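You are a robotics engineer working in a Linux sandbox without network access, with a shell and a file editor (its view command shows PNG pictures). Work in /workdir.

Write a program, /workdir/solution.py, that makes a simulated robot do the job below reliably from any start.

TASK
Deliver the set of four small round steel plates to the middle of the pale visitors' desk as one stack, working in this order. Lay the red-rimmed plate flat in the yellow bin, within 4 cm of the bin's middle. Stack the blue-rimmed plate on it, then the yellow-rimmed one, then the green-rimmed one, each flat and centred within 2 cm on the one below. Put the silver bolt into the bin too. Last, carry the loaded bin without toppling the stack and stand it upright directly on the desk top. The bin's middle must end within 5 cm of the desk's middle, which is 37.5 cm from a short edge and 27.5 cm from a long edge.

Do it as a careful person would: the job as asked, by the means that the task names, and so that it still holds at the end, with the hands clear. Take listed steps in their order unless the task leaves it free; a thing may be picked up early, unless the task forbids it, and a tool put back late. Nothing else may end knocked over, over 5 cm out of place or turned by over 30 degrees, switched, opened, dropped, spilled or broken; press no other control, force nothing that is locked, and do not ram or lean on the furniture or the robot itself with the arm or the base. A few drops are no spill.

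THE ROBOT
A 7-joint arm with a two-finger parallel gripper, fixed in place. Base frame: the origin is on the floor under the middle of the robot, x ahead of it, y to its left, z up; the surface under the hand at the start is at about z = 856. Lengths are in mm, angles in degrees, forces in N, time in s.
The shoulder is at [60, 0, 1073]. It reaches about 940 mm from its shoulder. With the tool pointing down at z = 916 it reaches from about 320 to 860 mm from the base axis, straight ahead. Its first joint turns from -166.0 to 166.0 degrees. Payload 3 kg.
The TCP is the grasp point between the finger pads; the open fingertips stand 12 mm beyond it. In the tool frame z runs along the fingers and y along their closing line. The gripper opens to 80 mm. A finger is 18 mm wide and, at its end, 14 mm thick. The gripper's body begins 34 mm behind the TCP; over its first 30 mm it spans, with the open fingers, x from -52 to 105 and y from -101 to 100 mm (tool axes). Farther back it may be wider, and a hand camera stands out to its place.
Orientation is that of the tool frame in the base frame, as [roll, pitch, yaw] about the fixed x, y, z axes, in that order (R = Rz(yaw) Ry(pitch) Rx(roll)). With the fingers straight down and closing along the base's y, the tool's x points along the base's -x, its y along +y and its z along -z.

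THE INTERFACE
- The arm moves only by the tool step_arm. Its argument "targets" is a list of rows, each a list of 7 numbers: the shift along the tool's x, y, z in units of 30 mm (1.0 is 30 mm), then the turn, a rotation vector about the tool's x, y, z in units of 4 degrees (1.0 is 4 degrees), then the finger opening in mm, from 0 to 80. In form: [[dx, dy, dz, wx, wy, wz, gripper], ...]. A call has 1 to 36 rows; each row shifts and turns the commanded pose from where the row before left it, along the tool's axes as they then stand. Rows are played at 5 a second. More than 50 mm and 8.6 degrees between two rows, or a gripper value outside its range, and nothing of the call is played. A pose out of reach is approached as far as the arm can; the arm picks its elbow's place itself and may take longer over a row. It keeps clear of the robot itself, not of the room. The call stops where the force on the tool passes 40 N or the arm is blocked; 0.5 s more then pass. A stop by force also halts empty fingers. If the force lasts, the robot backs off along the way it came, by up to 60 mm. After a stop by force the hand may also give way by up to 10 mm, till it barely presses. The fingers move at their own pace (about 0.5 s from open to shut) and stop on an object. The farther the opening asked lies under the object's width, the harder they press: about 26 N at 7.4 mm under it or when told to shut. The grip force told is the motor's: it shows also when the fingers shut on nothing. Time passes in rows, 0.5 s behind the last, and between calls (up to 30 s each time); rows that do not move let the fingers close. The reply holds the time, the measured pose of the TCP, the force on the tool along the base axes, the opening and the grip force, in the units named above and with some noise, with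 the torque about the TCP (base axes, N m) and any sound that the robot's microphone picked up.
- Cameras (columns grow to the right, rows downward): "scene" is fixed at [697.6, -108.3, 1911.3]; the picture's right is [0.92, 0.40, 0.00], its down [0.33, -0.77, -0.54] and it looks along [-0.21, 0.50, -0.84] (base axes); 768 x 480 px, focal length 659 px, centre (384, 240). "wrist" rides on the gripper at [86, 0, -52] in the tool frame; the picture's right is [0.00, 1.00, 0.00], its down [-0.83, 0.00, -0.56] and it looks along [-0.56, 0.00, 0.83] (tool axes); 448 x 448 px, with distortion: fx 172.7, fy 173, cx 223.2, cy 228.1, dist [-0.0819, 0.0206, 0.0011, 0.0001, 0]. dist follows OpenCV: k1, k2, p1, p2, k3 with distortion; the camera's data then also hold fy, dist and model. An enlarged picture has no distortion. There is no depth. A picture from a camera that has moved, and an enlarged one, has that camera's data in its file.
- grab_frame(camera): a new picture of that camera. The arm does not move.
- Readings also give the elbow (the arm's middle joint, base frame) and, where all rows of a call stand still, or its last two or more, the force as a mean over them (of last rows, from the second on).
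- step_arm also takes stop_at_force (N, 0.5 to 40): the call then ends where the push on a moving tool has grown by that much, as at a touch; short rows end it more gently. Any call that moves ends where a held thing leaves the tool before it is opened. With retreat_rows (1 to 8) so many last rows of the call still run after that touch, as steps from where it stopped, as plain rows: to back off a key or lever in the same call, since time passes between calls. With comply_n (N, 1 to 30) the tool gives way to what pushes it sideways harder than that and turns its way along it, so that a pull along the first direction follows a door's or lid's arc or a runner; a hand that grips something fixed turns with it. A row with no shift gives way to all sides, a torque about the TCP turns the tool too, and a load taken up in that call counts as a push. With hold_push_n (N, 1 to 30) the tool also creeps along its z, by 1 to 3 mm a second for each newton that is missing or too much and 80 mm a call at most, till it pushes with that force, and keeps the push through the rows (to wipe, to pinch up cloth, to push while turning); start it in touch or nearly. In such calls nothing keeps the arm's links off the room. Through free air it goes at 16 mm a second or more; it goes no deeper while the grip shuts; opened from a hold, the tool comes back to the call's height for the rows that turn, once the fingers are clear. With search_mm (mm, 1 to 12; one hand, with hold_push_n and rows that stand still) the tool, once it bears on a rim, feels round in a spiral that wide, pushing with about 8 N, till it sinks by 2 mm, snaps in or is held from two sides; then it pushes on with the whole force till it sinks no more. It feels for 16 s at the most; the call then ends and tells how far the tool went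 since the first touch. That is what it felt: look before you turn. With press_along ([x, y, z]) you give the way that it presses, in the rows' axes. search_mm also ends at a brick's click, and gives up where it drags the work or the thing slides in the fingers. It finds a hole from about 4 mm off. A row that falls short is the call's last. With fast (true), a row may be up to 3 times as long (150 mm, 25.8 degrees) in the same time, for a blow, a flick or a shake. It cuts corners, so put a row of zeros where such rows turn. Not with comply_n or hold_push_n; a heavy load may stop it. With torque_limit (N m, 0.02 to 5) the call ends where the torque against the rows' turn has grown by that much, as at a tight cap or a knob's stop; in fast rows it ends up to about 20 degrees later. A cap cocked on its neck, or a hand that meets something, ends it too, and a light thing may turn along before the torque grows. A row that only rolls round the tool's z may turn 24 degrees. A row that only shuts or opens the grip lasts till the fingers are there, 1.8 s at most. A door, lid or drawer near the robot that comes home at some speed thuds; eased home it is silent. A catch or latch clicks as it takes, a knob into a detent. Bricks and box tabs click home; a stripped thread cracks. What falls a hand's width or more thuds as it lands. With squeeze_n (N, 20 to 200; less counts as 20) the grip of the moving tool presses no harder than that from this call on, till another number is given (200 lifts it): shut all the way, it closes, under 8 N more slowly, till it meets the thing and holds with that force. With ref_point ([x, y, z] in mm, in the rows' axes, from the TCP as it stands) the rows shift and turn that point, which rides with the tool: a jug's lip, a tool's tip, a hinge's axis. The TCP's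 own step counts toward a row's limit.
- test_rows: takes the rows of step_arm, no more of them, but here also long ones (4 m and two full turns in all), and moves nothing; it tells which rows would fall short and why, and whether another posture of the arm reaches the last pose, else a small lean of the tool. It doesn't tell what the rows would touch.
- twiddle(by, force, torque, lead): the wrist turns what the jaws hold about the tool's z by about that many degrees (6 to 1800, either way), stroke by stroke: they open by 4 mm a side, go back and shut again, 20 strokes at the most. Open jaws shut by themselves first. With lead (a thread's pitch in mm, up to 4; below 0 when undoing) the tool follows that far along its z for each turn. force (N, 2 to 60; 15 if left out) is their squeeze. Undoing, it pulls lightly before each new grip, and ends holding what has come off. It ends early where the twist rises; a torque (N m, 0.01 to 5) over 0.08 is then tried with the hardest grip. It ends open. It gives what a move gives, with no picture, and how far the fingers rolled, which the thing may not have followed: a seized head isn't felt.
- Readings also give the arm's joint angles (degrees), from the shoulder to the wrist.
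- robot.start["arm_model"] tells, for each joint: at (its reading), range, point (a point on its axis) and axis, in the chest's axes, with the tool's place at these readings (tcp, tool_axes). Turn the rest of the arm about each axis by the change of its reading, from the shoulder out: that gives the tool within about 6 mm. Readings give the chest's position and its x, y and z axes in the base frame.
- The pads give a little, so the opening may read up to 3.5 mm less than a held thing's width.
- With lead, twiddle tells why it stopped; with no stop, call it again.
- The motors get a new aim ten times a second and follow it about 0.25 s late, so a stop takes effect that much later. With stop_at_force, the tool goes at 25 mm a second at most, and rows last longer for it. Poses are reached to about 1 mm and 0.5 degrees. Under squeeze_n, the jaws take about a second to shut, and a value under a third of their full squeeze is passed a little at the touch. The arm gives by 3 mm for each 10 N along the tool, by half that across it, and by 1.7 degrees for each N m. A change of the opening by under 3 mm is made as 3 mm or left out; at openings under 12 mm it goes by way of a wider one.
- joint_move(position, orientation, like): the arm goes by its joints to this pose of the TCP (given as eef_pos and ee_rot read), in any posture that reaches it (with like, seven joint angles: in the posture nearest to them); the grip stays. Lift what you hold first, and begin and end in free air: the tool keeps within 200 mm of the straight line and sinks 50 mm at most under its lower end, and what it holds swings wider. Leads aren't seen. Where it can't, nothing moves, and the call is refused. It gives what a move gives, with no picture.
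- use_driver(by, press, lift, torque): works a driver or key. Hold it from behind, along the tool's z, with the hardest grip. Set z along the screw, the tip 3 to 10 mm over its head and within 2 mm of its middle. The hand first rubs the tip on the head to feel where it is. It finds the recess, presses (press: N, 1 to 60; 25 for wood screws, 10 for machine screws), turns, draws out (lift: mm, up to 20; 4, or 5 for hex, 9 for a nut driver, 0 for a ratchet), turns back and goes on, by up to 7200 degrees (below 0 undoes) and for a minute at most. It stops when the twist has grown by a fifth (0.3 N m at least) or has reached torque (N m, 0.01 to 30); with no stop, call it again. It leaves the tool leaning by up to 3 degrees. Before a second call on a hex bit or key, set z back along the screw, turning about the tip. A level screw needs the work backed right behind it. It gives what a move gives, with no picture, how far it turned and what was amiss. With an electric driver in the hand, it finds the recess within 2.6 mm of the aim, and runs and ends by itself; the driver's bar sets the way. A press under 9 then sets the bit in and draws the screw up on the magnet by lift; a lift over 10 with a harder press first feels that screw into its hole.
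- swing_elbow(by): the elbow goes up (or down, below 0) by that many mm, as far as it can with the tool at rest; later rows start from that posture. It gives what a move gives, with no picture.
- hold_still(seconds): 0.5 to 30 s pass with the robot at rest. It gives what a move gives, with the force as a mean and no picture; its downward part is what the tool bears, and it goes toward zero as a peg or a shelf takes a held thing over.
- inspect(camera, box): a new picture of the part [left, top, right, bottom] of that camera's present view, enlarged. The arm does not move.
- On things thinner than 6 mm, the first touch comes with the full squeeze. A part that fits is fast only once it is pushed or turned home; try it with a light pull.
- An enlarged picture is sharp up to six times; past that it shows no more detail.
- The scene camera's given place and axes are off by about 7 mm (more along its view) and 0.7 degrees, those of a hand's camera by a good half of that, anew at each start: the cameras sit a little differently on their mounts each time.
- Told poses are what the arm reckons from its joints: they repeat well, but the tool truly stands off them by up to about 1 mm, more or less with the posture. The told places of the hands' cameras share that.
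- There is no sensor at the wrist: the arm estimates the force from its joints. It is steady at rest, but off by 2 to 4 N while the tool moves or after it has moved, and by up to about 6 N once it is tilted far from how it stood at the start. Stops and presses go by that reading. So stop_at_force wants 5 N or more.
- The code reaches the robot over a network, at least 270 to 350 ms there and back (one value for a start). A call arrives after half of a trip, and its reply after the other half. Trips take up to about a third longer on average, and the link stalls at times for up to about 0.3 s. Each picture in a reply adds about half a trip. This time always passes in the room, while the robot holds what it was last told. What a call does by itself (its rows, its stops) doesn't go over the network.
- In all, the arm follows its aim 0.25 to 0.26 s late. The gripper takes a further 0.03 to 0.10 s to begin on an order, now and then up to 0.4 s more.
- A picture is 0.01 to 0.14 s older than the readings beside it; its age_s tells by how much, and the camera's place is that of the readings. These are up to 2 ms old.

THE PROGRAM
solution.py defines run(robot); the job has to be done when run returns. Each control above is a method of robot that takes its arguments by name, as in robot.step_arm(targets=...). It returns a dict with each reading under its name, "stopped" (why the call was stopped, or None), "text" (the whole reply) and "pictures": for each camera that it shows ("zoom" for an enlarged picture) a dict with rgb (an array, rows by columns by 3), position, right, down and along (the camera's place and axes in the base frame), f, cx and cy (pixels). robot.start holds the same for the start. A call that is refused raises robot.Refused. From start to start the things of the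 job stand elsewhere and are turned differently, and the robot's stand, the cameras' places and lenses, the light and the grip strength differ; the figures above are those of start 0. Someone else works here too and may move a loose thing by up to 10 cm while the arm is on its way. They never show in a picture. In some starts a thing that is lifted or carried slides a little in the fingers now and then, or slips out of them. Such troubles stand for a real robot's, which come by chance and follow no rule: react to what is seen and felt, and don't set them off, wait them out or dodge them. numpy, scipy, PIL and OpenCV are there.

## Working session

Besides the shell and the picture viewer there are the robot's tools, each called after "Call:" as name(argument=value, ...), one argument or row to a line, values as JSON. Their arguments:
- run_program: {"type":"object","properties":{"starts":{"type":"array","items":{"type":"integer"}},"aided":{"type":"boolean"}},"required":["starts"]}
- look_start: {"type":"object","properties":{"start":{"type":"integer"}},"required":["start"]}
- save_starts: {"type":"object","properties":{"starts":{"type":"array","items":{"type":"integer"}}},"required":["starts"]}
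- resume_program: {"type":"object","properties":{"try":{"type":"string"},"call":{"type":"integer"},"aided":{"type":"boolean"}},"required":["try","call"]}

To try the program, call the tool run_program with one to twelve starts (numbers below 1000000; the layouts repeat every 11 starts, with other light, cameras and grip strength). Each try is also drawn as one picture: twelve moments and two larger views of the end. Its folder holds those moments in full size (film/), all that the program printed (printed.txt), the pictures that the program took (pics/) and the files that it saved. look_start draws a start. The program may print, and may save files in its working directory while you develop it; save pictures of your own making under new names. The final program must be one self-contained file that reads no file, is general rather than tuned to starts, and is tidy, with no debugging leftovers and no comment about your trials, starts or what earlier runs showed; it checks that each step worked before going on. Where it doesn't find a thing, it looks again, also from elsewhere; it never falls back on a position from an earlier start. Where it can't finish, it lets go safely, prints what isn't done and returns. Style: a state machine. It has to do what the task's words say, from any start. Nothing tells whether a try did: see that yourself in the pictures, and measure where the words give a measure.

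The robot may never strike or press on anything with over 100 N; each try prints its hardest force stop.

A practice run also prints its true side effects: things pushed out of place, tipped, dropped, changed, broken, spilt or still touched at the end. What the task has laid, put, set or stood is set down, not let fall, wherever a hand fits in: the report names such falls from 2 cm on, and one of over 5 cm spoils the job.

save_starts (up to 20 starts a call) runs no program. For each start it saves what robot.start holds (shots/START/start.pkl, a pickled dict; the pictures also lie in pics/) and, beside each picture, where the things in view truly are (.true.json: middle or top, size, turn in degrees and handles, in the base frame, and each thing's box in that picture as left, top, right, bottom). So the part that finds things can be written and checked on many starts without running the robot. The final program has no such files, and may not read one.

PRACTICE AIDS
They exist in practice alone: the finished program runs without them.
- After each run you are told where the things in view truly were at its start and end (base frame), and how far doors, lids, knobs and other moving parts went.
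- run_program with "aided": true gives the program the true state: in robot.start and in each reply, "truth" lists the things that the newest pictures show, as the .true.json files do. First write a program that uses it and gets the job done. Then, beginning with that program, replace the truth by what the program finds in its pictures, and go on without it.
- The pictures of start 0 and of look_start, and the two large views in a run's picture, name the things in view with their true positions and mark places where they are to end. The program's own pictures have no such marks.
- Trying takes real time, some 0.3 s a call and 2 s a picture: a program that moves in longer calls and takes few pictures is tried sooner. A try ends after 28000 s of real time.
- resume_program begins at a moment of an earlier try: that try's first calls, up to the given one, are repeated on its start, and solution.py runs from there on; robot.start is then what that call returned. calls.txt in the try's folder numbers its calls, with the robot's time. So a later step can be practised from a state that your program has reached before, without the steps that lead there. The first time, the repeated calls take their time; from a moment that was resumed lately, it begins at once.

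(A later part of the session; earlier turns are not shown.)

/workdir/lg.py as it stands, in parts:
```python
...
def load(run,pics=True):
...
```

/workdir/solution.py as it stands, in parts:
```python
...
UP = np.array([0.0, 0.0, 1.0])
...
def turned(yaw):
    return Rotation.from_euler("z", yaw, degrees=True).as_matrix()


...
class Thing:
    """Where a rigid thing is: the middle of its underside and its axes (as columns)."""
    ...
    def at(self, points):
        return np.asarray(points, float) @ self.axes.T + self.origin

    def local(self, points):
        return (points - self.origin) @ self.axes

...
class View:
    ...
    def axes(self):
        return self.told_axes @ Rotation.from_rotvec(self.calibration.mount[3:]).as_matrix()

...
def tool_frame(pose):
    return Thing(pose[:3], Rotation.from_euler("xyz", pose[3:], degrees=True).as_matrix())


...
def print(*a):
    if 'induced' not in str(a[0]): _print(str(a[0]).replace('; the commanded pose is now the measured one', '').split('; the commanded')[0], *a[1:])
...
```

```bash
cd /workdir && cat src/e_job.py
```

```text
# ---------------------------------------------------------------- the job

class State(Enum):
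    """Each state is the method of Job with that name, which returns the next state."""
    FIND_DESK = "find_desk"
    SURVEY = "survey"
    DECIDE = "decide"
    SEARCH = "search"
    APPROACH = "approach"
    DRAG = "drag"
    GRIP = "grip"
    CARRY = "carry"
    SET_DOWN = "set_down"
    TURN_OVER = "turn_over"
    INSPECT = "inspect"
    GRIP_BIN = "grip_bin"
    CARRY_BIN = "carry_bin"
    RECOVER = "recover"
    GIVE_UP = "give_up"
    END = "end"


class Job:
    # x, y and height from the desk's middle, yaw from the desk's, and pitch
    SURVEY_POSES = ((-110, 0, 340, 180, 0), (0, -130, 300, 270, -10), (70, 0, 260, 330, -25), (-70, 110, 320, 120, 0))
    MOST_VISITS = 16   # of one state for one thing

    def __init__(self, robot):
        self.arm = Arm(robot)
        self.desk = self.tray = self.scale = self.clutter = None
        self.things = {}       # where the plates and the bolt were last known to be
        self.kinds = dict.fromkeys(COLOURS, PLATE) | {"bolt": BOLT}
        self.unsure = []       # which of them have to be looked for
        self.laid = []         # which of them have been set down in their places
        self.fallen = set()    # what has slipped from the hand; it is taken up again wherever it lies
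        self.name = "desk"     # what is being worked on
        self.holding = False
        self.blocked = False   # the held thing didn't get to its place
        self.lean = 0          # of the hand on the thing
        self.aim = None        # the pose to grip at or to let go at
        self.target = None     # where the held thing is to lie
        self.visits = Counter()

    def run(self):
        state = State.FIND_DESK
        while state is not State.END:
            self.visits[state, self.name] += 1
            if self.visits[state, self.name] > self.MOST_VISITS:
                state = State.GIVE_UP
            try:
                state = getattr(self, state.value)()
            except Trouble as trouble:
                print(f"{state.value} ({self.name}): {trouble}")
                state = State.END if state is State.GIVE_UP else State.RECOVER
        self.report()

    # ---- what is known

    @property
    def kind(self):
        return self.kinds[self.name]

    def in_bin(self, thing):
        return (np.abs(self.tray.local(thing.origin)[:2]) < [98, 73]).all()

    def ground(self, thing):
        if self.in_bin(thing):
            return self.tray.origin[2] + BIN_FLOOR
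        x, y, _ = self.scale.local(thing.origin)
        return DESK_Z + SCALE_HEIGHT * (SCALE_BOX[0] < x < SCALE_BOX[1] and SCALE_BOX[2] < y < SCALE_BOX[3])

    def stack(self):
        return [name for name in self.laid if name in COLOURS]

    def waiting(self):
        return [name for name in (*COLOURS, "bolt") if name not in self.laid]

    def strays(self):
        """Plates that lie in the bin but are no part of the stack."""
        return [name for name in COLOURS if name not in self.laid and name in self.things and self.in_bin(self.things[name])]

    def other_plates(self):
        return np.reshape([thing.origin for name, thing in self.things.items() if name not in (self.name, "bolt")], (-1, 3))

    def delivered(self):
        return apart(self.tray.origin, self.desk.origin) < 25 and self.tray.level and self.tray.origin[2] == DESK_Z

    def points(self, but=(), above=0.0):
        """Points on all that stands on the desk."""
        parts = [thing.at(self.kinds[name].points) for name, thing in self.things.items() if name not in but]
        points = np.vstack(parts + [self.scale.at(skin(SCALE_BOX, 7)), self.clutter] + [self.tray.at(BIN_POINTS)] * ("bin" not in but))
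        return points[points[:, 2] > above]

    def move_bin_to(self, tray):
        """Note a new place of the bin; what lies in it has gone along."""
        if tray.tilt < 4 or self.waiting():
            level = min(DESK_Z, DESK_Z + SCALE_HEIGHT, key=lambda z: abs(z - tray.origin[2]))
            tray = Thing(at_height(tray.origin, level), turned(tray.yaw))
        for name, thing in self.things.items():
            if self.tray and self.in_bin(thing):
                self.things[name] = Thing(tray.at(self.tray.local(thing.origin)), tray.axes @ self.tray.axes.T @ thing.axes)
        self.tray = tray

    def settled(self, plate):
        """A measured plate, laid flat on the ground or on other plates where it nearly is."""
        ground = self.ground(plate)
        level = ground + PLATE_HEIGHT * max(0, round((plate.origin[2] - ground + 1) / PLATE_HEIGHT))
        return Thing(at_height(plate.origin, level), np.eye(3)) if plate.tilt < 7 else plate

    # ---- looking

    def viewpoint(self, point, yaw):
        x, y, height = self.desk.local(at_height(point, TRAVEL_Z) + 35 * unit(yaw))
        return hand_pose(self.desk.at([*np.clip((x, y), -DESK_HALF, DESK_HALF - 75), height]), yaw)

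    def look_from(self, point, yaws):
        """Whole and enlarged pictures of a point from some sides."""
        views = []
        for yaw in yaws:
            self.arm.travel(self.viewpoint(point, yaw))
            views += self.arm.look_closely(point)
        return views[::2], views[1::2]

    def look_round(self, point):
        return self.look_from(point, bearing(point - SHOULDER) + np.array([120, 220, 320]))

    def look_over_desk(self, attempt):
        """Pictures of the whole desk, from other places at each attempt."""
        views = []
        for x, y, height, yaw, pitch in self.SURVEY_POSES:
            place = self.desk.at([x, y, height]) + 40 * (attempt > 1) * unit(140 * attempt)
            self.arm.travel(hand_pose(place, self.desk.yaw + yaw, pitch))
            views.append(self.arm.look())
        return views

    def see_bolt(self, zoom, guess):
        return fit_bolt(zoom.without(self.points(["bolt"], guess[2] + 3)), guess)

    def see_again(self, name):
        """A thing near its last place, from where the hand is; a plate that one view can't tell is taken to be there."""
        thing = self.things[name]
        if name == "bolt":
            return self.see_bolt(self.arm.look_closely(thing.origin)[1], thing.origin)
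        view = self.arm.look()
        unhidden = view.without(self.points([name], thing.origin[2] + 2 * PLATE_HEIGHT))
        hidden = self.in_bin(thing) and unhidden.sample(view.clear, thing.at(PLATE.points)[None])[1].mean() < 0.7
        if hidden or self.kinds[name] is OVERTURNED:
            return thing
        plate, support = fit_plate([view], OUTLINES[name], thing, ON_LEVEL)
        return plate if support >= 25 else find_plate([view], OUTLINES[name], thing, (130, 130), thing.origin[2], ON_LEVEL)

    def pick_out_plate(self, views):
        """The plate by its colour or, if that doesn't show, a steel disc that is none of the other plates."""
        others = self.other_plates()
        for kind, outline in ((PLATE, OUTLINES[self.name]), (OVERTURNED, BACK)):
            guesses = plate_guesses(views, outline, self.desk, DESK_HALF - 20, DESK_Z + PLATE_HEIGHT * np.arange(6))
            for plate, support in sorted((fit_leaning_plate(views, outline, guess) for guess in guesses), key=lambda fit: -fit[1]):
                if support < 40 or kind is OVERTURNED and apart(others, plate.origin).min(initial=99) < 25:
                    continue
                plate, support = fit_leaning_plate(self.look_round(plate.origin)[1], outline, plate)
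                if support >= 70:
                    self.kinds[self.name] = kind
                    return self.settled(plate)
        return None

    def pick_out_bolt(self, views):
        for level in (DESK_Z, self.tray.origin[2] + BIN_FLOOR, DESK_Z + SCALE_HEIGHT):
            others = self.points(["bolt"], level + 3)
            for guess in bolt_guesses([view.without(others) for view in views], self.desk, level):
                if self.ground(Thing(guess, np.eye(3))) != level:
                    continue
                for yaw in bearing(guess - SHOULDER) + np.array([180, 300]):
                    bolt = self.see_bolt(self.look_from(guess, [yaw])[1][0], guess)
                    if bolt:
                        return bolt
        return None

    # ---- choosing poses

    def grips(self, thing):
        """Ways to take the thing in hand, as (cost, pose, yaw, lean)."""
        if self.name == "bolt":
            yaws = [(thing.yaw + side + skew, abs(skew) / 3) for side in (0, 180) for skew in (0, -15, 15, -30, 30, -42, 42)]
            leans, final = (0, 15, -15, 25, -25, -32, -38), self.tray.yaw + 270
        else:
            yaws = [(self.tray.yaw + turn, 0) for turn in range(0, 360, 10)]
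            leans, final = (0, 12, -12, 22, -22, 32, -32), self.tray.yaw + 90
        options = []
        for (yaw, cost), lean in itertools.product(yaws, leans):
            pose = grip_pose(self.kind, thing, yaw, lean)
            slant = 180 - tool_frame(pose).tilt
            cost += abs(pose[5] - hand_pose(self.tray.origin, final)[5]) / 40 + (12 + abs(lean) / 3) * (lean != 0)
            if slant < 45:
                options.append((cost + max(0, slant - 30), pose, yaw, lean))
        return options

    def places_in_bin(self):
        """Ways to lay the held thing in its place, as (cost, pose, place)."""
        if self.name == "bolt":
            spots = [*itertools.product(range(-64, -44, 4), range(-38, -18, 4), (0, 4), (-20, -10, 0, 10, 20)),
                     *itertools.product(range(-60, 61, 10), range(-50, 51, 10), (10, 19), (-45, 0, 45, 90))]
            places = [(drop ** 2 / 8, self.tray.at([x, y, BIN_FLOOR + drop]), 270 + turn) for x, y, drop, turn in spots]
        else:
            place = self.things[self.stack()[-1]].at(PLATE_HEIGHT * UP) if self.stack() else self.tray.at(STACK_PLACE)
            places = [(abs(turn) / 2, place, 90 + turn) for turn in (0, -8, 8, -16, 16)]
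        return [self.way_to_lay(cost, place, self.tray.yaw + turn) for cost, place, turn in places]

    def free_spots(self, near):
        """Spots on the desk where a thing is easy to take, as (cost, spot)."""
        spots = plan_grid(self.desk, DESK_HALF - 100, 25, DESK_Z).reshape(-1, 3)
        room = apart(self.points([self.name], DESK_Z + 8)[::5, None], spots).min(0)
        return [(apart(spot, near) / 40 + max(0, 150 - free) / 5, spot) for spot, free in zip(spots, room)
                if free > 55 and overreach(hand_pose(spot + 100 * UP, 0)) < -10]

    def places_aside(self):
        """Ways to put the held thing on the desk, as (cost, poses, place); an overturned plate needs room to be turned."""
        spots, yaw = self.free_spots(self.arm.pose[:3]), self.arm.pose[5]
        if self.kind is not OVERTURNED:
            return [self.way_to_lay(cost + abs(turn) / 30, spot, yaw + turn) for cost, spot in spots for turn in (0, -45, 45)]
        ways = [self.way_to_lay(cost + abs(turn) / 10, spot, bearing(spot - SHOULDER) + 260 + turn)
                for cost, spot in spots for turn in range(-60, 61, 30)]
        return [(cost, [stroke_pose(place, *end) for end in STROKE], place) for cost, _, place in ways]

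    def way_to_lay(self, cost, place, yaw):
        thing = Thing(place, turned(yaw))
        return cost, grip_pose(self.kind, thing, yaw, self.lean), thing

    def presses(self, plate):
        """Ways to set the shut fingertips on a plate's hub, as (cost, pose)."""
        spots = np.vstack([PLATE_HEIGHT * UP, circle(10, PLATE_HEIGHT, 6), circle(18, PLATE_HEIGHT, 12)])
        options = []
        for spot, turn, roll in itertools.product(spots, range(0, 180, 15), (0, -8, 8, -15, 15)):
            pose = hand_pose(plate.at(spot), self.tray.yaw + 90 + turn, roll=180 + roll)
            pose = shifted(pose, 14 * unit(abs(roll))[1] * UP - 12 * tool_frame(pose).axes[:, 2])
            options.append((np.linalg.norm(spot[:2]) / 4 + abs(roll) / 3 + turn / 90, pose))
        return options

    def drag_ends(self, plate):
        """Where one short drag could bring a plate, the best first: toward free ground, round other plates."""
        others = self.other_plates()
        ends = plate.origin + np.vstack([circle(length, 0, 24) for length in (7, 15, 25, 36)])
        if self.in_bin(plate):
            goal = self.tray.at(SIDING if apart(others, self.tray.origin).min(initial=999) < 90 else STACK_PLACE)
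            ends = self.tray.at(np.clip(self.tray.local(ends), (-68, -43, 0), (68, 43, 99)))
        else:
            goal = min(self.free_spots(plate.origin), key=lambda spot: spot[0])[1]

        def overlap(point):
            return np.maximum(0, 2 * FLANGE_RADIUS - apart(others, point)).sum()

        return sorted(ends, key=lambda end: apart(end, goal) + overlap(end) + overlap((end + plate.origin) / 2))[:20]

    def wall_grip(self, tray):
        return grip_pose(replace(PLATE, tips=-12), Thing(tray.at(WALL_GRIP), tray.axes), tray.yaw + 180, 0)

    # ---- the states

    def find_desk(self):
        start = self.arm.robot.start["pictures"]
        views = [self.arm.view(start["wrist"]), View(start["scene"], Calibration())]
        self.desk = find_desk(views)
        for side in (115, 230, 345):
            if self.desk is None:
                here = self.arm.pose[:3]
                self.arm.travel(hand_pose(here, bearing(here - SHOULDER) + side))
                views.append(self.arm.look())
                self.desk = find_desk([views[1], views[-1]])
        return State.SURVEY if self.desk else State.GIVE_UP

    def survey(self):
        """See the whole desk, and learn the camera's error from what the views have in common."""
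        views = self.look_over_desk(self.visits[State.SURVEY, self.name])
        desk = find_desk(views)
        if desk is None:
            return State.SURVEY
        self.desk = desk
        balance_colours(views, desk)
        fit_outlines(views, [(desk, OUTLINES["desk"], UPRIGHT)], (30, 20, 12, 8, 5))
        plates = {name: find_plate(views, OUTLINES[name], desk, DESK_HALF, DESK_Z, ON_LEVEL)
                  for name in COLOURS if name not in self.laid}
        plates = {name: plate for name, plate in plates.items() if plate}
        models = [(desk, OUTLINES["desk"], UPRIGHT)] + [(plate, OUTLINES[name], ON_LEVEL) for name, plate in plates.items()]
        fit_outlines(views, models, (8, 6, 4, 3, 2, 2), calibrate=True)
        tray = find_bin(views, desk)
        if tray is None:
            return State.SURVEY
        self.move_bin_to(tray)
        self.things.update(plates)
        self.scale = self.scale or self.tray
        self.clutter = np.empty((0, 3))
        self.clutter = find_clutter(views, desk, self.points())
        if "bolt" not in self.things:
            bolt = self.pick_out_bolt(views)
            self.things.update({"bolt": bolt} if bolt else {})
        self.unsure += [name for name in self.waiting() if name not in self.things]
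        return State.INSPECT

    def decide(self):
        if self.unsure:
            self.name = self.unsure[0]
            return State.SEARCH
        if self.waiting():
            self.name = max(self.strays(), key=lambda name: self.things[name].origin[2], default=self.waiting()[0])
            return State.APPROACH
        self.name = "bin"
        return State.END if self.delivered() and "bin" not in self.fallen else State.GRIP_BIN

    def search(self):
        """Look for a thing from several sides: round its last place, then all over the desk."""
        pick_out = self.pick_out_bolt if self.name == "bolt" else self.pick_out_plate
        last, attempt = self.things.get(self.name), self.visits[State.SEARCH, self.name]
        found = last and pick_out(self.look_round(last.origin)[0])
        found = found or pick_out(self.look_over_desk(attempt + 1))
        if found is None:
            return State.SEARCH
        self.things[self.name] = found
        self.unsure = [name for name in self.unsure if name != self.name]
        if self.name == "bolt" and self.in_bin(found) and "bolt" not in self.fallen:
            self.laid.append("bolt")
        return State.INSPECT

    def approach(self):
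        """Come down over the thing in stages, and see at each that it is still there."""
        kind, thing = self.kind, self.things[self.name]
        self.fallen.discard(self.name)
        closing = hand_boxes(*np.linspace(kind.opening, kind.widths[1], 3))
        option = Room(self.desk, self.points([self.name])).choose(self.grips(thing), closing)
        if option is None:
            return State.SEARCH if self.name == "bolt" else State.DRAG
        _, self.aim, yaw, self.lean = option
        self.arm.travel(np.r_[at_height(self.aim, TRAVEL_Z), self.aim[3:]])
        for height in kind.stages:
            seen = self.see_again(self.name)
            if seen is None:
                raise Trouble("it isn't where it was")
            self.things[self.name] = seen
            if apart(seen.origin, thing.origin) > 7:
                return State.APPROACH
            self.aim = grip_pose(kind, seen, yaw, self.lean)
            if height:
                self.arm.move(shifted(self.aim, height * UP), opening=kind.opening, step=height / 2 + 10)
        return State.GRIP

    def drag(self):
        """Slide a plate that the fingers can't get round to where they can."""
        plate = self.things[self.name]
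        points, presses = self.points([self.name]), self.presses(plate)
        for end in self.drag_ends(plate):
            shift = at_height(end - plate.origin, 0)
            sinking = (plate.origin[2] - self.ground(plate)) * UP * (not plate.level)
            option = Room(self.desk, np.vstack([points, points - shift + sinking])).choose(presses, hand_boxes(0), wanted=6)
            if option:
                break
        else:
            raise Trouble("there is no room for the hand")
        pose = option[1]
        self.arm.travel(np.r_[at_height(pose, TRAVEL_Z), pose[3:]])
        self.arm.move(shifted(pose, 25 * UP), opening=0, step=25)
        self.arm.feel_to(shifted(pose, -5 * UP), slack=25)
        self.arm.wipe(shift)
        self.arm.move(shifted(self.arm.pose, 30 * UP), step=10)
        self.things[self.name] = replace(plate, origin=plate.origin + shift)
        return State.SEARCH

    def grip(self):
        self.arm.feel_to(self.aim, slack=3.5)
        self.arm.set_fingers(0)
        self.check_grip(self.kind.widths)
        self.holding, self.blocked = True, False
        return State.CARRY

    def check_grip(self, widths):
        if not widths[0] < self.arm.gap < widths[1]:
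            raise Slipped(f"the fingers are {self.arm.gap:.0f} mm apart")

    def carry(self):
        """Bring the held thing over its place or, if it can't go there yet, over a free spot."""
        kind = self.kind
        load = tool_frame(grip_pose(kind, Thing(np.zeros(3), np.eye(3)), 0, self.lean)).local(kind.points)
        boxes = np.vstack([hand_boxes(kind.release), np.c_[load.min(0), load.max(0)][None]])
        option = None
        due = self.name == self.waiting()[0] and self.strays() in ([], [self.name])
        if due and kind is not OVERTURNED and self.lean == 0 and not self.blocked:
            options = self.places_in_bin()
            level = min(place.origin[2] for *_, place in options)
            option = Room(self.desk, self.points([self.name], level + 2)).choose(options, boxes)
            if option is None and self.stack():
                self.laid.remove(self.stack()[-1])
        room = Room(self.desk, self.points([self.name]))
        option = option or room.choose(self.places_aside(), boxes, wanted=20)
        if option is None:
            return State.GIVE_UP
        self.target = option[2]
        self.aim = grip_pose(kind, self.target, self.target.yaw, self.lean)
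        way = room.route(self.arm.pose, self.aim, boxes, self.tray.at(PORCH) if self.in_bin(self.target) else None)
        self.arm.move(*way)
        self.check_grip(kind.widths)
        return State.SET_DOWN

    def set_down(self):
        self.arm.feel_to(shifted(self.aim, -0.5 * UP), slack=6)
        self.check_grip(self.kind.widths)
        self.arm.set_fingers(self.kind.release)
        self.holding = False
        self.things[self.name] = Thing(at_height(self.target.origin, self.ground(self.target)), self.target.axes) \
            if self.name == "bolt" else self.target
        if not self.in_bin(self.target):
            return State.TURN_OVER if self.kind is OVERTURNED else State.DECIDE
        self.laid.append(self.name)
        return State.INSPECT

    def turn_over(self):
        """Stand an overturned plate on its rim, and draw it over that, so that it turns on between the fingers."""
        lying, standing = (stroke_pose(self.target, *end) for end in STROKE)
        self.arm.move(shifted(lying, 6 * UP))
        self.arm.feel_to(lying, slack=3)
        self.arm.set_fingers(0, squeeze=20)
        self.check_grip(OVERTURNED.widths)
        self.arm.move(shifted(lying, 10 * UP), shifted(standing, 8 * UP), turn=6)
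        self.arm.feel_to(shifted(standing, -4 * UP), slack=12)
        rim = shifted(self.arm.pose, -(FLANGE_RADIUS + 2.5) * UP)
        self.arm.move(*[shifted(rim, FLANGE_RADIUS * self.target.axes @ [-np.sin(angle), 0, np.cos(angle)])
                        for angle in np.radians(range(0, 41, 5))])
        self.arm.set_fingers(OVERTURNED.release)
        return State.SEARCH

    def inspect(self):
        """See where the bin is, and whether all that was laid in it lies as it should."""
        views, zooms = self.look_from(self.tray.at(STACK_PLACE) + 20 * UP, self.tray.yaw + np.array([90, 180]))
        tray, support = fit_bin(views, self.tray, np.array([20, 20, 6, 3, 3, 6]))
        if support < 400:
            return State.SURVEY
        self.move_bin_to(tray)
        if not self.tray.level:
            return State.DECIDE
        self.measure_stack(zooms)
        self.judge_stack()
        if "bolt" in self.laid:
            guess = self.things["bolt"].origin
            bolt = self.see_bolt(self.arm.look_closely(guess)[1], guess)
            if bolt and self.in_bin(bolt):
                self.things["bolt"] = bolt
            else:
                self.doubt("bolt")
        return State.DECIDE

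    def measure_stack(self, views):
        """Find the stacked plates anew from the top down; one that doesn't show lies under the next."""
        upper = None
        for name in reversed(self.stack()):
            last = self.things[name]
            level = last.origin[2]
            strays = [self.things[stray].origin for stray in self.strays()]
            if upper or any(apart(stray, last.origin) < 50 and stray[2] > level - 8 for stray in strays):
                under = at_height((upper or last).origin, level)
                guesses = [Thing(place, np.eye(3)) for place in (last.origin, *under + circle(12, 0, 6))]
                plate, support = best_fit(views, RIMS[name], guesses, ON_LEVEL)
                upper = self.things[name] = plate if support >= 14 else Thing(under, np.eye(3))
                continue
            plate = find_plate(views, OUTLINES[name], self.tray, (100, 76), level, ANYHOW)
            if plate and plate.tilt < 7 and abs(plate.origin[2] - level) < 6:
                flat = Thing(at_height(plate.origin, level), np.eye(3))
                upper = self.things[name] = fit_plate(views, OUTLINES[name], flat, ON_LEVEL)[0]
            else:
                self.doubt(name)

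    def judge_stack(self):
        """A plate that lies off the middle of what is below has to be laid anew, and so have those on it."""
        stack = self.stack()
        places = [self.tray.origin] + [self.things[name].origin for name in stack]
        for index in range(len(stack)):
            if apart(places[index], places[index + 1]) > (14 if index else 36):
                self.laid = [name for name in self.laid if name not in stack[index:]]
                return

    def doubt(self, name):
        self.laid.remove(name)
        self.unsure.append(name)

    def grip_bin(self):
        self.fallen.discard("bin")
        pose, normal = self.wall_grip(self.tray), self.tray.axes[:, 2]
        self.arm.travel(np.r_[at_height(pose, TRAVEL_Z), pose[3:]])
        self.arm.move(shifted(pose, 70 * normal), opening=20, step=30)
        tray, support = fit_bin([self.arm.look()], self.tray, UPRIGHT)
        if support < 150 or apart(tray.origin, self.tray.origin) > 7:
            return State.INSPECT
        self.arm.move(shifted(pose, 40 * normal), step=15)
        self.arm.feel_to(pose, slack=3)
        self.arm.set_fingers(0)
        self.check_grip(WALL_WIDTHS)
        self.holding = True
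        return State.CARRY_BIN

    def carry_bin(self):
        """Carry the bin slowly and low to the desk's middle, turned so that it and the hand have room there."""
        load = tool_frame(self.wall_grip(self.tray)).local(self.tray.at(BIN_POINTS))
        boxes = np.vstack([hand_boxes(20), np.c_[load.min(0), load.max(0)][None]])
        places = [(abs(turn) / 4 + shift / 2, Thing(self.desk.origin + shift * unit(side), turned(self.tray.yaw + turn)))
                  for turn in range(-30, 31, 5) for shift, side in [(0, 0)] + [(15, side) for side in range(0, 360, 60)]]
        room = Room(self.desk, self.points([*self.things, "bin"]))
        option = room.choose([(cost, self.wall_grip(place), place) for cost, place in places], boxes, wanted=25)
        if option is None:
            return State.GIVE_UP
        _, goal, place = option
        height = DESK_Z + SCALE_HEIGHT * (self.tray.origin[2] > DESK_Z) + 15
        lifted, over = (self.wall_grip(Thing(at_height(tray.origin, height), turned(tray.yaw))) for tray in (self.tray, place))
        self.arm.move(lifted, step=3, turn=1.5)
        self.check_grip(WALL_WIDTHS)
        self.arm.move(over, step=10, turn=1.5)
        self.arm.move(goal, goal, goal, step=3)
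        self.check_grip(WALL_WIDTHS)
        self.arm.set_fingers(20)
        self.holding = False
        self.move_bin_to(place)
        self.arm.move(shifted(goal, 45 * UP), step=10)
        return State.INSPECT

    def recover(self):
        """Put aside what is still held, get the hand clear, and find out how things lie now."""
        if self.holding and self.name != "bin":
            kind = self.kind
            if kind.widths[0] < self.arm.gap < kind.widths[1]:
                self.blocked = True
                return State.CARRY
            self.things[self.name] = Thing(at_height(self.arm.pose, DESK_Z), np.eye(3))
        if self.holding:
            self.fallen.add(self.name)
        self.let_go()
        if self.clutter is None:
            return State.SURVEY if self.desk else State.FIND_DESK
        if self.name == "bin":
            return State.SURVEY
        return State.SEARCH if self.name in self.waiting() else State.INSPECT

    def let_go(self):
        """Lower what is held till it rests, open the fingers and take the hand away."""
        if self.holding and self.arm.gap > 1:
            height = WALL_GRIP[2] if self.name == "bin" else self.kind.tips + 12
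            self.arm.feel_to(np.r_[at_height(self.arm.pose, DESK_Z + height), self.arm.pose[3:]], slack=np.inf)
        if self.arm.opening == 0:
            self.arm.set_fingers(min(80, self.arm.gap + 12))
        self.holding = False
        self.arm.rise()

    def give_up(self):
        self.let_go()
        return State.END

    def report(self):
        missing = [f"the {name} isn't in the bin" if name == "bolt" else f"the {name}-rimmed plate isn't stacked"
                   for name in self.waiting()]
        if self.tray is None or not self.delivered():
            missing.append("the bin doesn't stand at the desk's middle")
        print("Not done: " + "; ".join(missing) if missing else "Done: the loaded bin stands at the desk's middle.")


def run(robot):
    Job(robot).run()
```

```bash
cd /workdir && cat harness.py hook_drop.py hook_resume.py ed.py lg.py; cat /tmp/s.py; ls runs | tail -30
```

```text
# ======== development only
import pickle, time, traceback
LOG, NOTES = [], []
class Recorder:
    def __init__(s, robot): s.r = robot; s.start = robot.start; s.Refused = robot.Refused; LOG.append(('start', {}, robot.start)); s.tag = ''
    def __getattr__(s, n):
        def call(**kw):
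            r = getattr(s.r, n)(**kw); LOG.append((n + ':' + s.tag, kw, r)); return r
        return call
def _spy(name, fmt):
    f = globals()[name]
    def g(*a, **k):
        r = f(*a, **k); NOTES.append('    %s %s' % (name, fmt(a, r))); return r
    globals()[name] = g
def _t(t): return None if t is None else (t.origin.round(1).tolist(), round(t.yaw), round(float(t.tilt), 1))
_spy('fit_leaning_plate', lambda a, r: (a[1].colour, len(a[0]), _t(r[0]), r[1]))
_spy('best_fit', lambda a, r: (a[1].colour, len(a[0]), _t(r[0]), r[1]))
_spy('fit_bin', lambda a, r: (len(a[0]), _t(r[0]), r[1]))
_spy('fit_bolt', lambda a, r: _t(r))
_spy('bolt_guesses', lambda a, r: np.round(r).tolist())
_print = print
def print(*a):
    if 'induced' not in str(a[0]): _print(str(a[0]).replace('; the commanded pose is now the measured one', '').split('; the commanded')[0], *a[1:])
def run(robot):
    rec = Recorder(robot); job = Job(rec); seq = []
    for st in State:
        if st is State.END: continue
        def w(st=st, f=getattr(job, st.value)):
            rec.tag = st.value + '_' + job.name; t0 = time.process_time()
            NOTES.append('%6.1f call %d %s %s pose %s gap %.1f' % (job.arm.reading['time'], len(LOG) - 1, st.value, job.name, job.arm.pose.round().astype(int).tolist(), job.arm.gap))
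            if st.value in ('search', 'survey', 'give_up', 'drag', 'set_down', 'turn_over'): seq.append({'search': '?', 'drag': '~', 'set_down': '_'}.get(st.value, st.value) + job.name[:3])
            try: return f()
            except Trouble as e: NOTES.append('  TROUBLE %s at %s' % (e, job.arm.pose.round().astype(int).tolist())); raise
        setattr(job, st.value, w)
    globals().get('HOOK', lambda j: 0)(job)
    try: job.run(); print(round(job.arm.reading['time']), 's', *seq[1:])
    except Exception: print(traceback.format_exc()[-900:])
    finally:
        open('notes.txt', 'w').write('\n'.join(NOTES))
        if True:
            for tag, kw, r in LOG:
                for c in r.get('pictures', {}).values(): c['rgb'] = None
            pickle.dump(LOG, open('log.pkl', 'wb'))

DROPS = ('bolt', 'bin')
ZONE = (-135, -70)
def HOOK(job):
    import random
    arm, play, done = job.arm, job.arm.play, set()
    rec = arm.robot
    def where(tag):
        r = rec.grab_frame(camera='wrist'); T = r.get('truth', [])
        P = [(t['name'][:1], job.tray.local(np.array(t['centre'], float)).round().astype(int).tolist(), t['tilt']) for t in T if t['name'] in ('stop disc', 'bolt', 'worn end mill bin')]
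        s = tag + ' -> ' + ' '.join('%s%d,%d,%d/%d' % (p[0], *p[1], p[2]) for p in P if abs(p[1][0]) < 220 and abs(p[1][1]) < 200 and (tag[:3] == 'bin' or p[0] != 'w'))
        print(s); NOTES.append('  DROP ' + s)
    def hooked(rows, **options):
        name = job.name
        if name in DROPS and name not in done and job.holding and rec.tag.startswith('carry') and len(rows) > 8 and (name == 'bin' or job.in_bin(job.target)):
            if name == 'bin':
                if abs(rows[0][2]) > 0.05: return play(rows, **options)
                k = random.randrange(6, 15); x = k * 10
            else:
                x = random.uniform(*ZONE); f = tool_frame(arm.pose); xs = []
                for r in rows:
                    f = Thing(f.at(np.array(r[:3]) * 30), f.axes @ Rotation.from_rotvec(np.array(r[3:6]) * 4, degrees=True).as_matrix()); xs.append(job.tray.local(f.origin)[0])
                k = max([i for i in range(len(xs)) if xs[i] < x], default=0) + 2
            done.add(name); gap = 14 if name == 'bin' else job.kinds[name].release
            rows = (rows + [[0] * 7] * 3)
            try: play(rows[:k] + [[*r[:6], gap] for r in rows[k:k + 2]])
            except Trouble as e:
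                if arm.gap < 1: raise
            arm.move(shifted(arm.pose, 90 * UP), opening=gap); where('%s@%d' % (name, x)); job.holding = True; arm.set_fingers(0)
            raise Slipped('induced')
        return play(rows, **options)
    arm.play = hooked

def HOOK(job):
    """start afresh, but with the stack as it truly is and the given plate lost"""
    rec = job.arm.robot
    rec.start['pictures'] = {**rec.grab_frame(camera='wrist')['pictures'], **rec.grab_frame(camera='scene')['pictures']}
    survey = job.survey
    def first():
        job.survey = survey; survey()
        T = rec.grab_frame(camera='scene')['truth'] + sum((r.get('truth', []) for _, _, r in LOG), [])
        P = {round(t['centre'][2]): np.array(t['centre'], float) for t in T if t['name'] == 'stop disc' and t['tilt'] < 3 and job.in_bin(Thing(np.array(t['centre'], float), np.eye(3)))}
        for name, z in zip(COLOURS, sorted(P)):
            job.things[name] = Thing(at_height(P[z], job.tray.origin[2] + 4 + 12 * len(job.laid)), np.eye(3)); job.laid.append(name)
        job.name = job.waiting()[0]; job.unsure = [n for n in job.unsure if n not in job.laid]
        job.things[job.name] = Thing(job.tray.at([-70, 15, 0]), np.eye(3))
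        return State.SEARCH
    job.survey = first
    turn = job.turn_over
    def watched():
        sf = job.arm.set_fingers
        def spy(o, **k):
            if o: say(o)
            sf(o, **k); say(o)
        def say(o):
            r = rec.grab_frame(camera='scene')
            NOTES.append('   fingers %s gap %.1f pose %s joints %s %s' % (o, job.arm.gap, job.arm.pose.round(1).tolist(), job.arm.reading['force'], [(t['centre'], t['tilt']) for t in r['truth'] if t['name'] == 'stop disc' and apart(np.array(t['centre']), job.arm.pose[:3]) < 60]))
        job.arm.set_fingers = spy
        try: return turn()
        finally: job.arm.set_fingers = sf
    job.turn_over = watched
    job.MOST_VISITS = 8
def ed(f,*pairs):
    p='src/'+[x for x in __import__('os').listdir('src') if x.startswith(f)][0]; s=open(p).read()
    for a,b in zip(pairs[::2],pairs[1::2]):
        assert s.count(a)==1,(s.count(a),a); s=s.replace(a,b)
    open(p,'w').write(s)
import glob,pickle,sys,cv2,numpy as np
from tile import tile
def load(run,pics=True):
    L=pickle.load(open(f'runs/{run}/log.pkl','rb'))
    F=sorted(glob.glob(f'runs/{run}/pics/*.png'),key=lambda f:(int(f.split('/')[-1].split('_')[0]),f))
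    if L[0][2].get('time',0)>1: L[0][2].pop('pictures',None); F=F[-sum(len(r.get('pictures',{})) for _,_,r in L):]
    for i,(tag,kw,r) in enumerate(L):
        for k,c in sorted(r.get('pictures',{}).items()):
            f=F.pop(0); assert k in f,(k,f)
            if pics: c['rgb']=cv2.imread(f)[...,::-1].copy()
    return L
if __name__=='__main__':
    # lg.py run calls|prefix cols scale
    ims=[]
    for run in sys.argv[1].split(','):
        for i,(tag,kw,r) in enumerate(load(run)):
            if any((p.isdigit() and int(p)==i) or ('-' in p and int(p.split('-')[0])<=i<=int(p.split('-')[1])) or tag.startswith(p) for p in sys.argv[2].split(',')):
                for k,c in r.get('pictures',{}).items():
                    im=cv2.resize(np.ascontiguousarray(c['rgb'][...,::-1]),(448,448),interpolation=cv2.INTER_AREA); cv2.putText(im,'%s %d %s'%(run[9:],i,tag.split(':')[-1]),(4,14),0,.5,(255,0,255),1); ims.append(im)
    tile(ims,'/tmp/t.png',int(sys.argv[3]),float(sys.argv[4]))
import sys,pickle,numpy as np
run=sys.argv[1]; L=pickle.load(open(f'runs/{run}/log.pkl','rb'))
def loc(r,b):
    a=np.radians(b['yaw']+90); R=np.array([[np.cos(a),np.sin(a),0],[-np.sin(a),np.cos(a),0],[0,0,1]])
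    return lambda p:(R@(np.array(p,float)-b['centre'])+[0,0,35]).round().astype(int).tolist()
last=None; b=None
for i,(t,kw,r) in enumerate(L):
    T=r.get('truth',[]); B=[x for x in T if x['name']=='worn end mill bin']
    if B: b=B[0]
    if 'drag' in t and 'eef_pos' in r and (kw.get('hold_push_n') or kw.get('stop_at_force')): print('  ',i,t,loc(r,b)(r['eef_pos']),np.round(r['ee_rot']).tolist(),r['force'],(r['stopped'] or '')[:30])
    if B and 'pictures' in r and ('search' in t or 'inspect' in t):
        P=[(loc(r,b)(x['centre']),x['tilt']) for x in T if x['name'] in('stop disc','bolt')]; P=[p for p in P if max(map(abs,p[0][:2]))<110]
        s=' '.join('%d,%d,%d/%d'%(*p,k) for p,k in P)
        if s!=last and 'wrist' in r['pictures'] and 'inspect' in t: print(i,t[11:],b['centre'],s); last=s
013_start8
014_start8
015_start8
016_start25
017_start22
018_start15
018_start16
018_start18
018_start21
018_start22
019_start15
019_start16
019_start18
019_start21
019_start22
020_start16
021_start16
022_start16
023_start16
024_start21
025_start22
026_start15
027_start21
028_start22
029_start23
029_start24
029_start26
029_start27
029_start28
029_start29
```

```bash
cd /workdir && for r in 23 27 26 29; do echo == $r; cat runs/029_start$r/printed.txt | head -20; grep -n "DROP" runs/029_start$r/notes.txt; python /tmp/s.py 029_start$r | tail -4; done; ls runs/029_start23 runs/029_start23/film
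```

```text
== 23
carry (green): stopped in row 10: the held thing left the tool
bolt@-104 -> s-23,17,9/0 s-23,17,21/0 s-23,18,33/0 s-23,17,45/0 b-64,-27,10/119
bin@100 -> s-28,121,2/11 s-30,147,8/37 s-29,155,17/37 s-28,161,27/37 b-70,82,10/116 w-6,112,29/11
grip_bin (bin): stopped in row 11: the force on the tool changed by as much as was asked
grip_bin (bin): stopped in row 11: the force on the tool changed by as much as was asked
grip_bin (bin): stopped in row 10: the force on the tool changed by as much as was asked
grip_bin (bin): stopped in row 10: the force on the tool changed by as much as was asked
grip_bin (bin): stopped in row 11: the force on the tool changed by as much as was asked
grip_bin (bin): stopped in row 11: the force on the tool changed by as much as was asked
grip_bin (bin): stopped in row 11: the force on the tool changed by as much as was asked
grip_bin (bin): stopped in row 10: the force on the tool changed by as much as was asked
grip_bin (bin): stopped in row 10: the force on the tool changed by as much as was asked
grip_bin (bin): stopped in row 11: the force on the tool changed by as much as was asked
grip_bin (bin): stopped in row 10: the force on the tool changed by as much as was asked
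grip_bin (bin): stopped in row 11: the force on the tool changed by as much as was asked
grip_bin (bin): stopped in row 10: the force on the tool changed by as much as was asked
grip_bin (bin): stopped in row 11: the force on the tool changed by as much as was asked
grip_bin (bin): stopped in row 10: the force on the tool changed by as much as was asked
Not done: the bin doesn't stand at the desk's middle
961 s _red _red _blu _yel ?gre _gre _bol ?bol ?bol surveybin surveybin surveybin surveybin surveybin surveybin surveybin surveybin surveybin surveybin surveybin surveybin surveybin surveybin surveybin surveybin give_upbin
89:  DROP bolt@-104 -> s-23,17,9/0 s-23,17,21/0 s-23,18,33/0 s-23,17,45/0 b-64,-27,10/119
119:  DROP bin@100 -> s-28,121,2/11 s-30,147,8/37 s-29,155,17/37 s-28,161,27/37 b-70,82,10/116 w-6,112,29/11
403 inspect_bin [587.0, 415.0, 904.0] -22,9,8/11 -23,35,13/36 -21,45,20/36 -19,49,33/36 -64,-30,16/116
484 inspect_bin [587.0, 415.0, 904.0] -22,9,8/11 -22,35,13/36 -21,45,20/36 -19,49,33/36 -64,-30,16/116
504 inspect_bin [587.0, 415.0, 904.0] -22,9,8/11 -22,35,13/36 -21,46,20/36 -19,49,33/36 -64,-30,16/116
524 inspect_bin [587.0, 415.0, 904.0] -21,8,8/11 -22,35,13/36 -21,46,20/36 -18,48,33/36 -64,-30,16/116
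== 27
carry (blue): stopped in row 6: the held thing left the tool
grip (bolt): the fingers are 0 mm apart
bolt@-74 -> s-24,16,9/0 s-23,14,21/0 s-23,13,33/0 s-23,14,45/0 b-73,-29,11/60
bin@80 -> s-28,125,-1/15 s-28,129,10/15 s-28,134,21/15 s-28,137,33/15 b-77,126,1/63 w-6,93,34/15
grip_bin (bin): stopped in row 9: the force on the tool changed by as much as was asked
grip_bin (bin): stopped in row 9: the force on the tool changed by as much as was asked
grip_bin (bin): stopped in row 10: the force on the tool changed by as much as was asked
grip_bin (bin): stopped in row 11: the force on the tool changed by as much as was asked
grip_bin (bin): stopped in row 10: the force on the tool changed by as much as was asked
grip_bin (bin): stopped in row 11: the force on the tool changed by as much as was asked
grip_bin (bin): stopped in row 10: the force on the tool changed by as much as was asked
grip_bin (bin): stopped in row 10: the force on the tool changed by as much as was asked
grip_bin (bin): stopped in row 9: the force on the tool changed by as much as was asked
grip_bin (bin): stopped in row 10: the force on the tool changed by as much as was asked
grip_bin (bin): stopped in row 10: the force on the tool changed by as much as was asked
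grip_bin (bin): stopped in row 11: the force on the tool changed by as much as was asked
grip_bin (bin): stopped in row 9: the force on the tool changed by as much as was asked
grip_bin (bin): stopped in row 10: the force on the tool changed by as much as was asked
Not done: the bin doesn't stand at the desk's middle
974 s _red ?blu _blu _yel _gre ?bol ?bol ?bol surveybin surveybin surveybin surveybin surveybin surveybin surveybin surveybin surveybin surveybin surveybin surveybin surveybin surveybin surveybin give_upbin
91:  DROP bolt@-74 -> s-24,16,9/0 s-23,14,21/0 s-23,13,33/0 s-23,14,45/0 b-73,-29,11/60
121:  DROP bin@80 -> s-28,125,-1/15 s-28,129,10/15 s-28,134,21/15 s-28,137,33/15 b-77,126,1/63 w-6,93,34/15
419 inspect_bin [601.0, 330.0, 909.0] -21,33,0/15 -21,36,11/15 -21,41,22/15 -18,45,34/15 -70,33,2/63
439 inspect_bin [601.0, 330.0, 909.0] -21,33,0/15 -21,36,11/15 -21,42,22/15 -18,45,34/15 -70,33,2/63
500 inspect_bin [601.0, 330.0, 908.0] -21,33,1/15 -21,36,12/15 -21,42,23/15 -18,45,35/15 -70,33,3/63
520 inspect_bin [601.0, 330.0, 908.0] -21,33,1/15 -21,36,12/15 -20,41,23/15 -18,45,35/15 -70,33,3/63
== 26
carry (bolt): stopped in row 11: the held thing left the tool
bin@120 -> s-15,134,1/10 s-15,136,13/10 s-8,162,13/60 s-3,174,16/60 b-52,94,10/10 w8,123,28/10
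Not done: the blue-rimmed plate isn't stacked; the yellow-rimmed plate isn't stacked; the green-rimmed plate isn't stacked; the bolt isn't in the bin
2520 s _red _blu _yel _gre _bol ?bol _bol surveybin ?gre ~yel ?yel ?bol ?bol ?bol ?bol ?bol ?bol ?bol ?bol ?bol ?bol ?bol ?bol ?bol ?bol ?bol give_upbol
94:  DROP bin@120 -> s-15,134,1/10 s-15,136,13/10 s-8,162,13/60 s-3,174,16/60 b-52,94,10/10 w8,123,28/10
189 inspect_bin [504.0, 485.0, 891.0] -23,15,10/0 -24,11,22/0 -17,39,26/47 -3,52,27/48 -58,-26,13/0
   260 step_arm:drag_yellow [-32, 20, 49] [-180.0, -0.0, -106.0] [0.4, -0.7, 4.0] 
   261 step_arm:drag_yellow [-66, 29, 35] [180.0, 0.0, -106.0] [1.1, 1.6, 3.0] 
283 inspect_yellow [504.0, 485.0, 891.0] -23,15,10/0 -56,1,19/21 -16,41,20/25 15,47,21/29 -49,-28,13/38
== 29
bolt@-107 -> s-23,16,9/0 s-24,17,21/0 s-25,18,33/0 s-26,16,45/0 b-82,-20,9/120
bin@110 -> s-10,125,2/11 s-12,127,13/11 s-13,130,25/11 s-13,147,34/11 b-70,99,6/118 w12,114,29/11
approach (blue): it isn't where it was
Not done: the blue-rimmed plate isn't stacked; the yellow-rimmed plate isn't stacked; the green-rimmed plate isn't stacked; the bolt isn't in the bin
2795 s _red _blu _yel _gre ?bol ?bol surveybin ?gre ~gre ?gre ~gre ?gre ?yel ?blu ~blu ?blu ?bol ?bol ?bol ?bol ?bol ?bol ?bol ?bol ?bol ?bol ?bol ?bol ?bol ?bol give_upbol
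60:  DROP bolt@-107 -> s-23,16,9/0 s-24,17,21/0 s-25,18,33/0 s-26,16,45/0 b-82,-20,9/120
96:  DROP bin@110 -> s-10,125,2/11 s-12,127,13/11 s-13,130,25/11 s-13,147,34/11 b-70,99,6/118 w12,114,29/11
294 inspect_green [501.0, 487.0, 891.0] -23,17,10/0 -34,-5,20/25 -33,-36,20/25 -65,43,12/6 -82,-9,10/120
   362 step_arm:drag_blue [-28, 9, 43] [-172.0, -0.0, 149.0] [-1.4, 0.2, 3.0] 
   363 step_arm:drag_blue [-55, 0, 39] [-173.0, -0.0, 149.0] [1.4, 1.8, 7.6] 
386 inspect_blue [497.0, 481.0, 891.0] -26,17,10/0 -57,-19,16/14 -42,-48,22/30 -67,43,12/6 -85,-9,11/114
runs/029_start23:
calls.txt
film
film.png
log.pkl
notes.txt
pics
printed.txt
solution.py

runs/029_start23/film:
00_0s.png
01_45s.png
02_86s.png
03_111s.png
04_159s.png
05_226s.png
06_317s.png
07_439s.png
08_613s.png
09_719s.png
10_842s.png
11_962s.png
```

```bash
cd /workdir && cat > /tmp/p.py <<'E'
import sys,pickle,numpy as np
sys.path.insert(0,'/workdir')
from solution import *
run=sys.argv[1]; L=pickle.load(open(f'runs/{run}/log.pkl','rb'))
b=None; pose=None
for i,(t,kw,r) in enumerate(L):
    B=[x for x in r.get('truth',[]) if x['name']=='worn end mill bin']
    if B: b=Thing(np.array(B[0]['centre'],float)-35*UP,turned(B[0]['yaw']+90))
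    if t.startswith('step_arm:carry_'+sys.argv[2]):
        f=tool_frame(pose); P=[]
        for row in kw['targets']:
            f=Thing(f.at(np.array(row[:3])*30), f.axes@Rotation.from_rotvec(np.array(row[3:6])*4,degrees=True).as_matrix()); P.append('%d,%d,%d'%tuple(b.local(f.origin)))
        print(i,' '.join(P))
    if 'eef_pos' in r: pose=np.r_[r['eef_pos'],r['ee_rot']]
E
for s in 24 28 26; do python /tmp/p.py 029_start$s bolt;python /tmp/p.py 029_start$s green; python /tmp/p.py 029_start$s red; done
```

```text
139 122,220,26 112,236,26 103,253,26
173 102,254,7 79,250,7 55,246,7 32,243,7 8,239,7 -14,235,7 -38,231,7 -61,228,7 -85,224,7 -108,220,7 -123,207,7 -129,184,7 -135,161,7 -141,138,32 -147,116,47 -153,93,47 -159,70,47 -165,47,47 -171,24,47 -163,9,31 -142,0,61 -120,-8,65 -99,-16,95 -77,-25,95 -56,-34,95
174 -54,-34,126 -54,-34,156 -54,-34,186
176 -55,-34,186
88 -243,209,11 -244,185,11 -245,162,11 -247,139,11 -248,115,11 -249,92,11 -251,69,11 -232,55,17 -212,41,47 -193,27,47 -174,13,32 -149,14,62 -125,14,69 -100,15,69 -75,15,70 -51,16,70 -26,16,70
123 -246,142,12 -247,118,11 -249,94,11 -250,71,11 -252,47,11 -241,32,11 -219,26,21 -196,19,21 -174,13,31 -149,13,61 -125,14,69 -100,15,69 -75,15,70 -50,16,70 -26,16,70
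34 47,279,10 26,267,10 5,255,10 -15,243,10 -37,231,10 -58,219,10 -79,206,22 -100,194,22 -121,182,22 -142,170,22 -163,158,22 -184,146,22 -182,122,31 -181,98,46 -179,73,46 -178,49,46 -176,25,46 -164,13,45 -140,14,68 -117,14,68 -94,14,68 -70,14,68 -47,15,60 -23,15,38
96 238,150,26 220,164,26 202,177,26 184,190,26 165,203,26
106 165,203,7 141,202,7 117,201,7 92,200,7 68,199,7 44,198,7 20,196,7 -4,195,7 -28,194,7 -52,193,7 -77,192,7 -94,181,17 -104,160,47 -114,139,47 -124,118,67 -134,97,67 -144,75,67 -154,54,52 -164,33,46 -174,12,31 -151,3,46 -128,-4,64 -105,-12,80 -82,-21,95 -59,-29,80 -59,-29,80
107 -58,-29,111 -58,-29,141 -58,-29,171
109 -58,-29,172
80 -149,195,12 -161,174,11 -172,154,11 -184,133,16 -195,112,46 -207,91,46 -218,70,31 -229,50,11 -241,29,11 -236,17,11 -215,15,15 -195,13,15 -174,11,31 -151,12,61 -128,13,69 -105,14,69 -81,15,70 -58,16,70 -35,17,70 -24,17,70
26 -213,298,10 -216,273,10 -219,248,10 -222,224,10 -225,199,10 -228,174,10 -231,149,10 -234,125,10 -230,102,15 -217,82,45 -205,62,45 -193,42,45 -180,22,45 -162,12,46 -139,13,68 -116,13,68 -92,14,68 -69,14,68 -45,15,61 -22,16,39
96 148,128,26 135,146,26 121,163,26 108,181,26 94,199,26 81,216,26 68,234,26
109 71,228,7 47,226,7 22,223,7 -1,220,7 -26,217,7 -50,214,7 -75,211,7 -99,208,7 -123,206,7 -138,192,32 -143,168,32 -147,143,17 -152,119,31 -157,95,46 -162,71,46 -166,46,46 -171,22,46 -162,6,31 -139,-2,61 -116,-10,65 -93,-18,95 -70,-27,95
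137 -95,208,7 -115,219,7 -134,229,7 -138,205,7 -143,181,7 -147,156,7 -152,132,17 -156,107,47 -160,83,47 -165,59,47 -169,34,47 -173,10,32 -150,2,46 -127,-6,64 -104,-14,80 -81,-23,95 -58,-31,80
80 -226,53,11 -243,42,11 -260,31,11 -238,26,11 -217,21,21 -195,15,21 -173,10,32 -150,10,62 -126,11,69 -103,11,69 -79,12,70 -56,12,70 -32,13,70 -20,13,70
26 20,207,11 -4,205,10 -28,203,10 -52,201,22 -77,199,22 -101,198,22 -125,196,22 -149,194,22 -162,181,22 -164,156,22 -166,132,22 -167,108,45 -169,83,45 -171,59,45 -172,34,45 -174,10,30 -151,10,60 -127,11,68 -104,11,68 -81,12,68 -57,12,68 -34,13,45 -22,13,38
```

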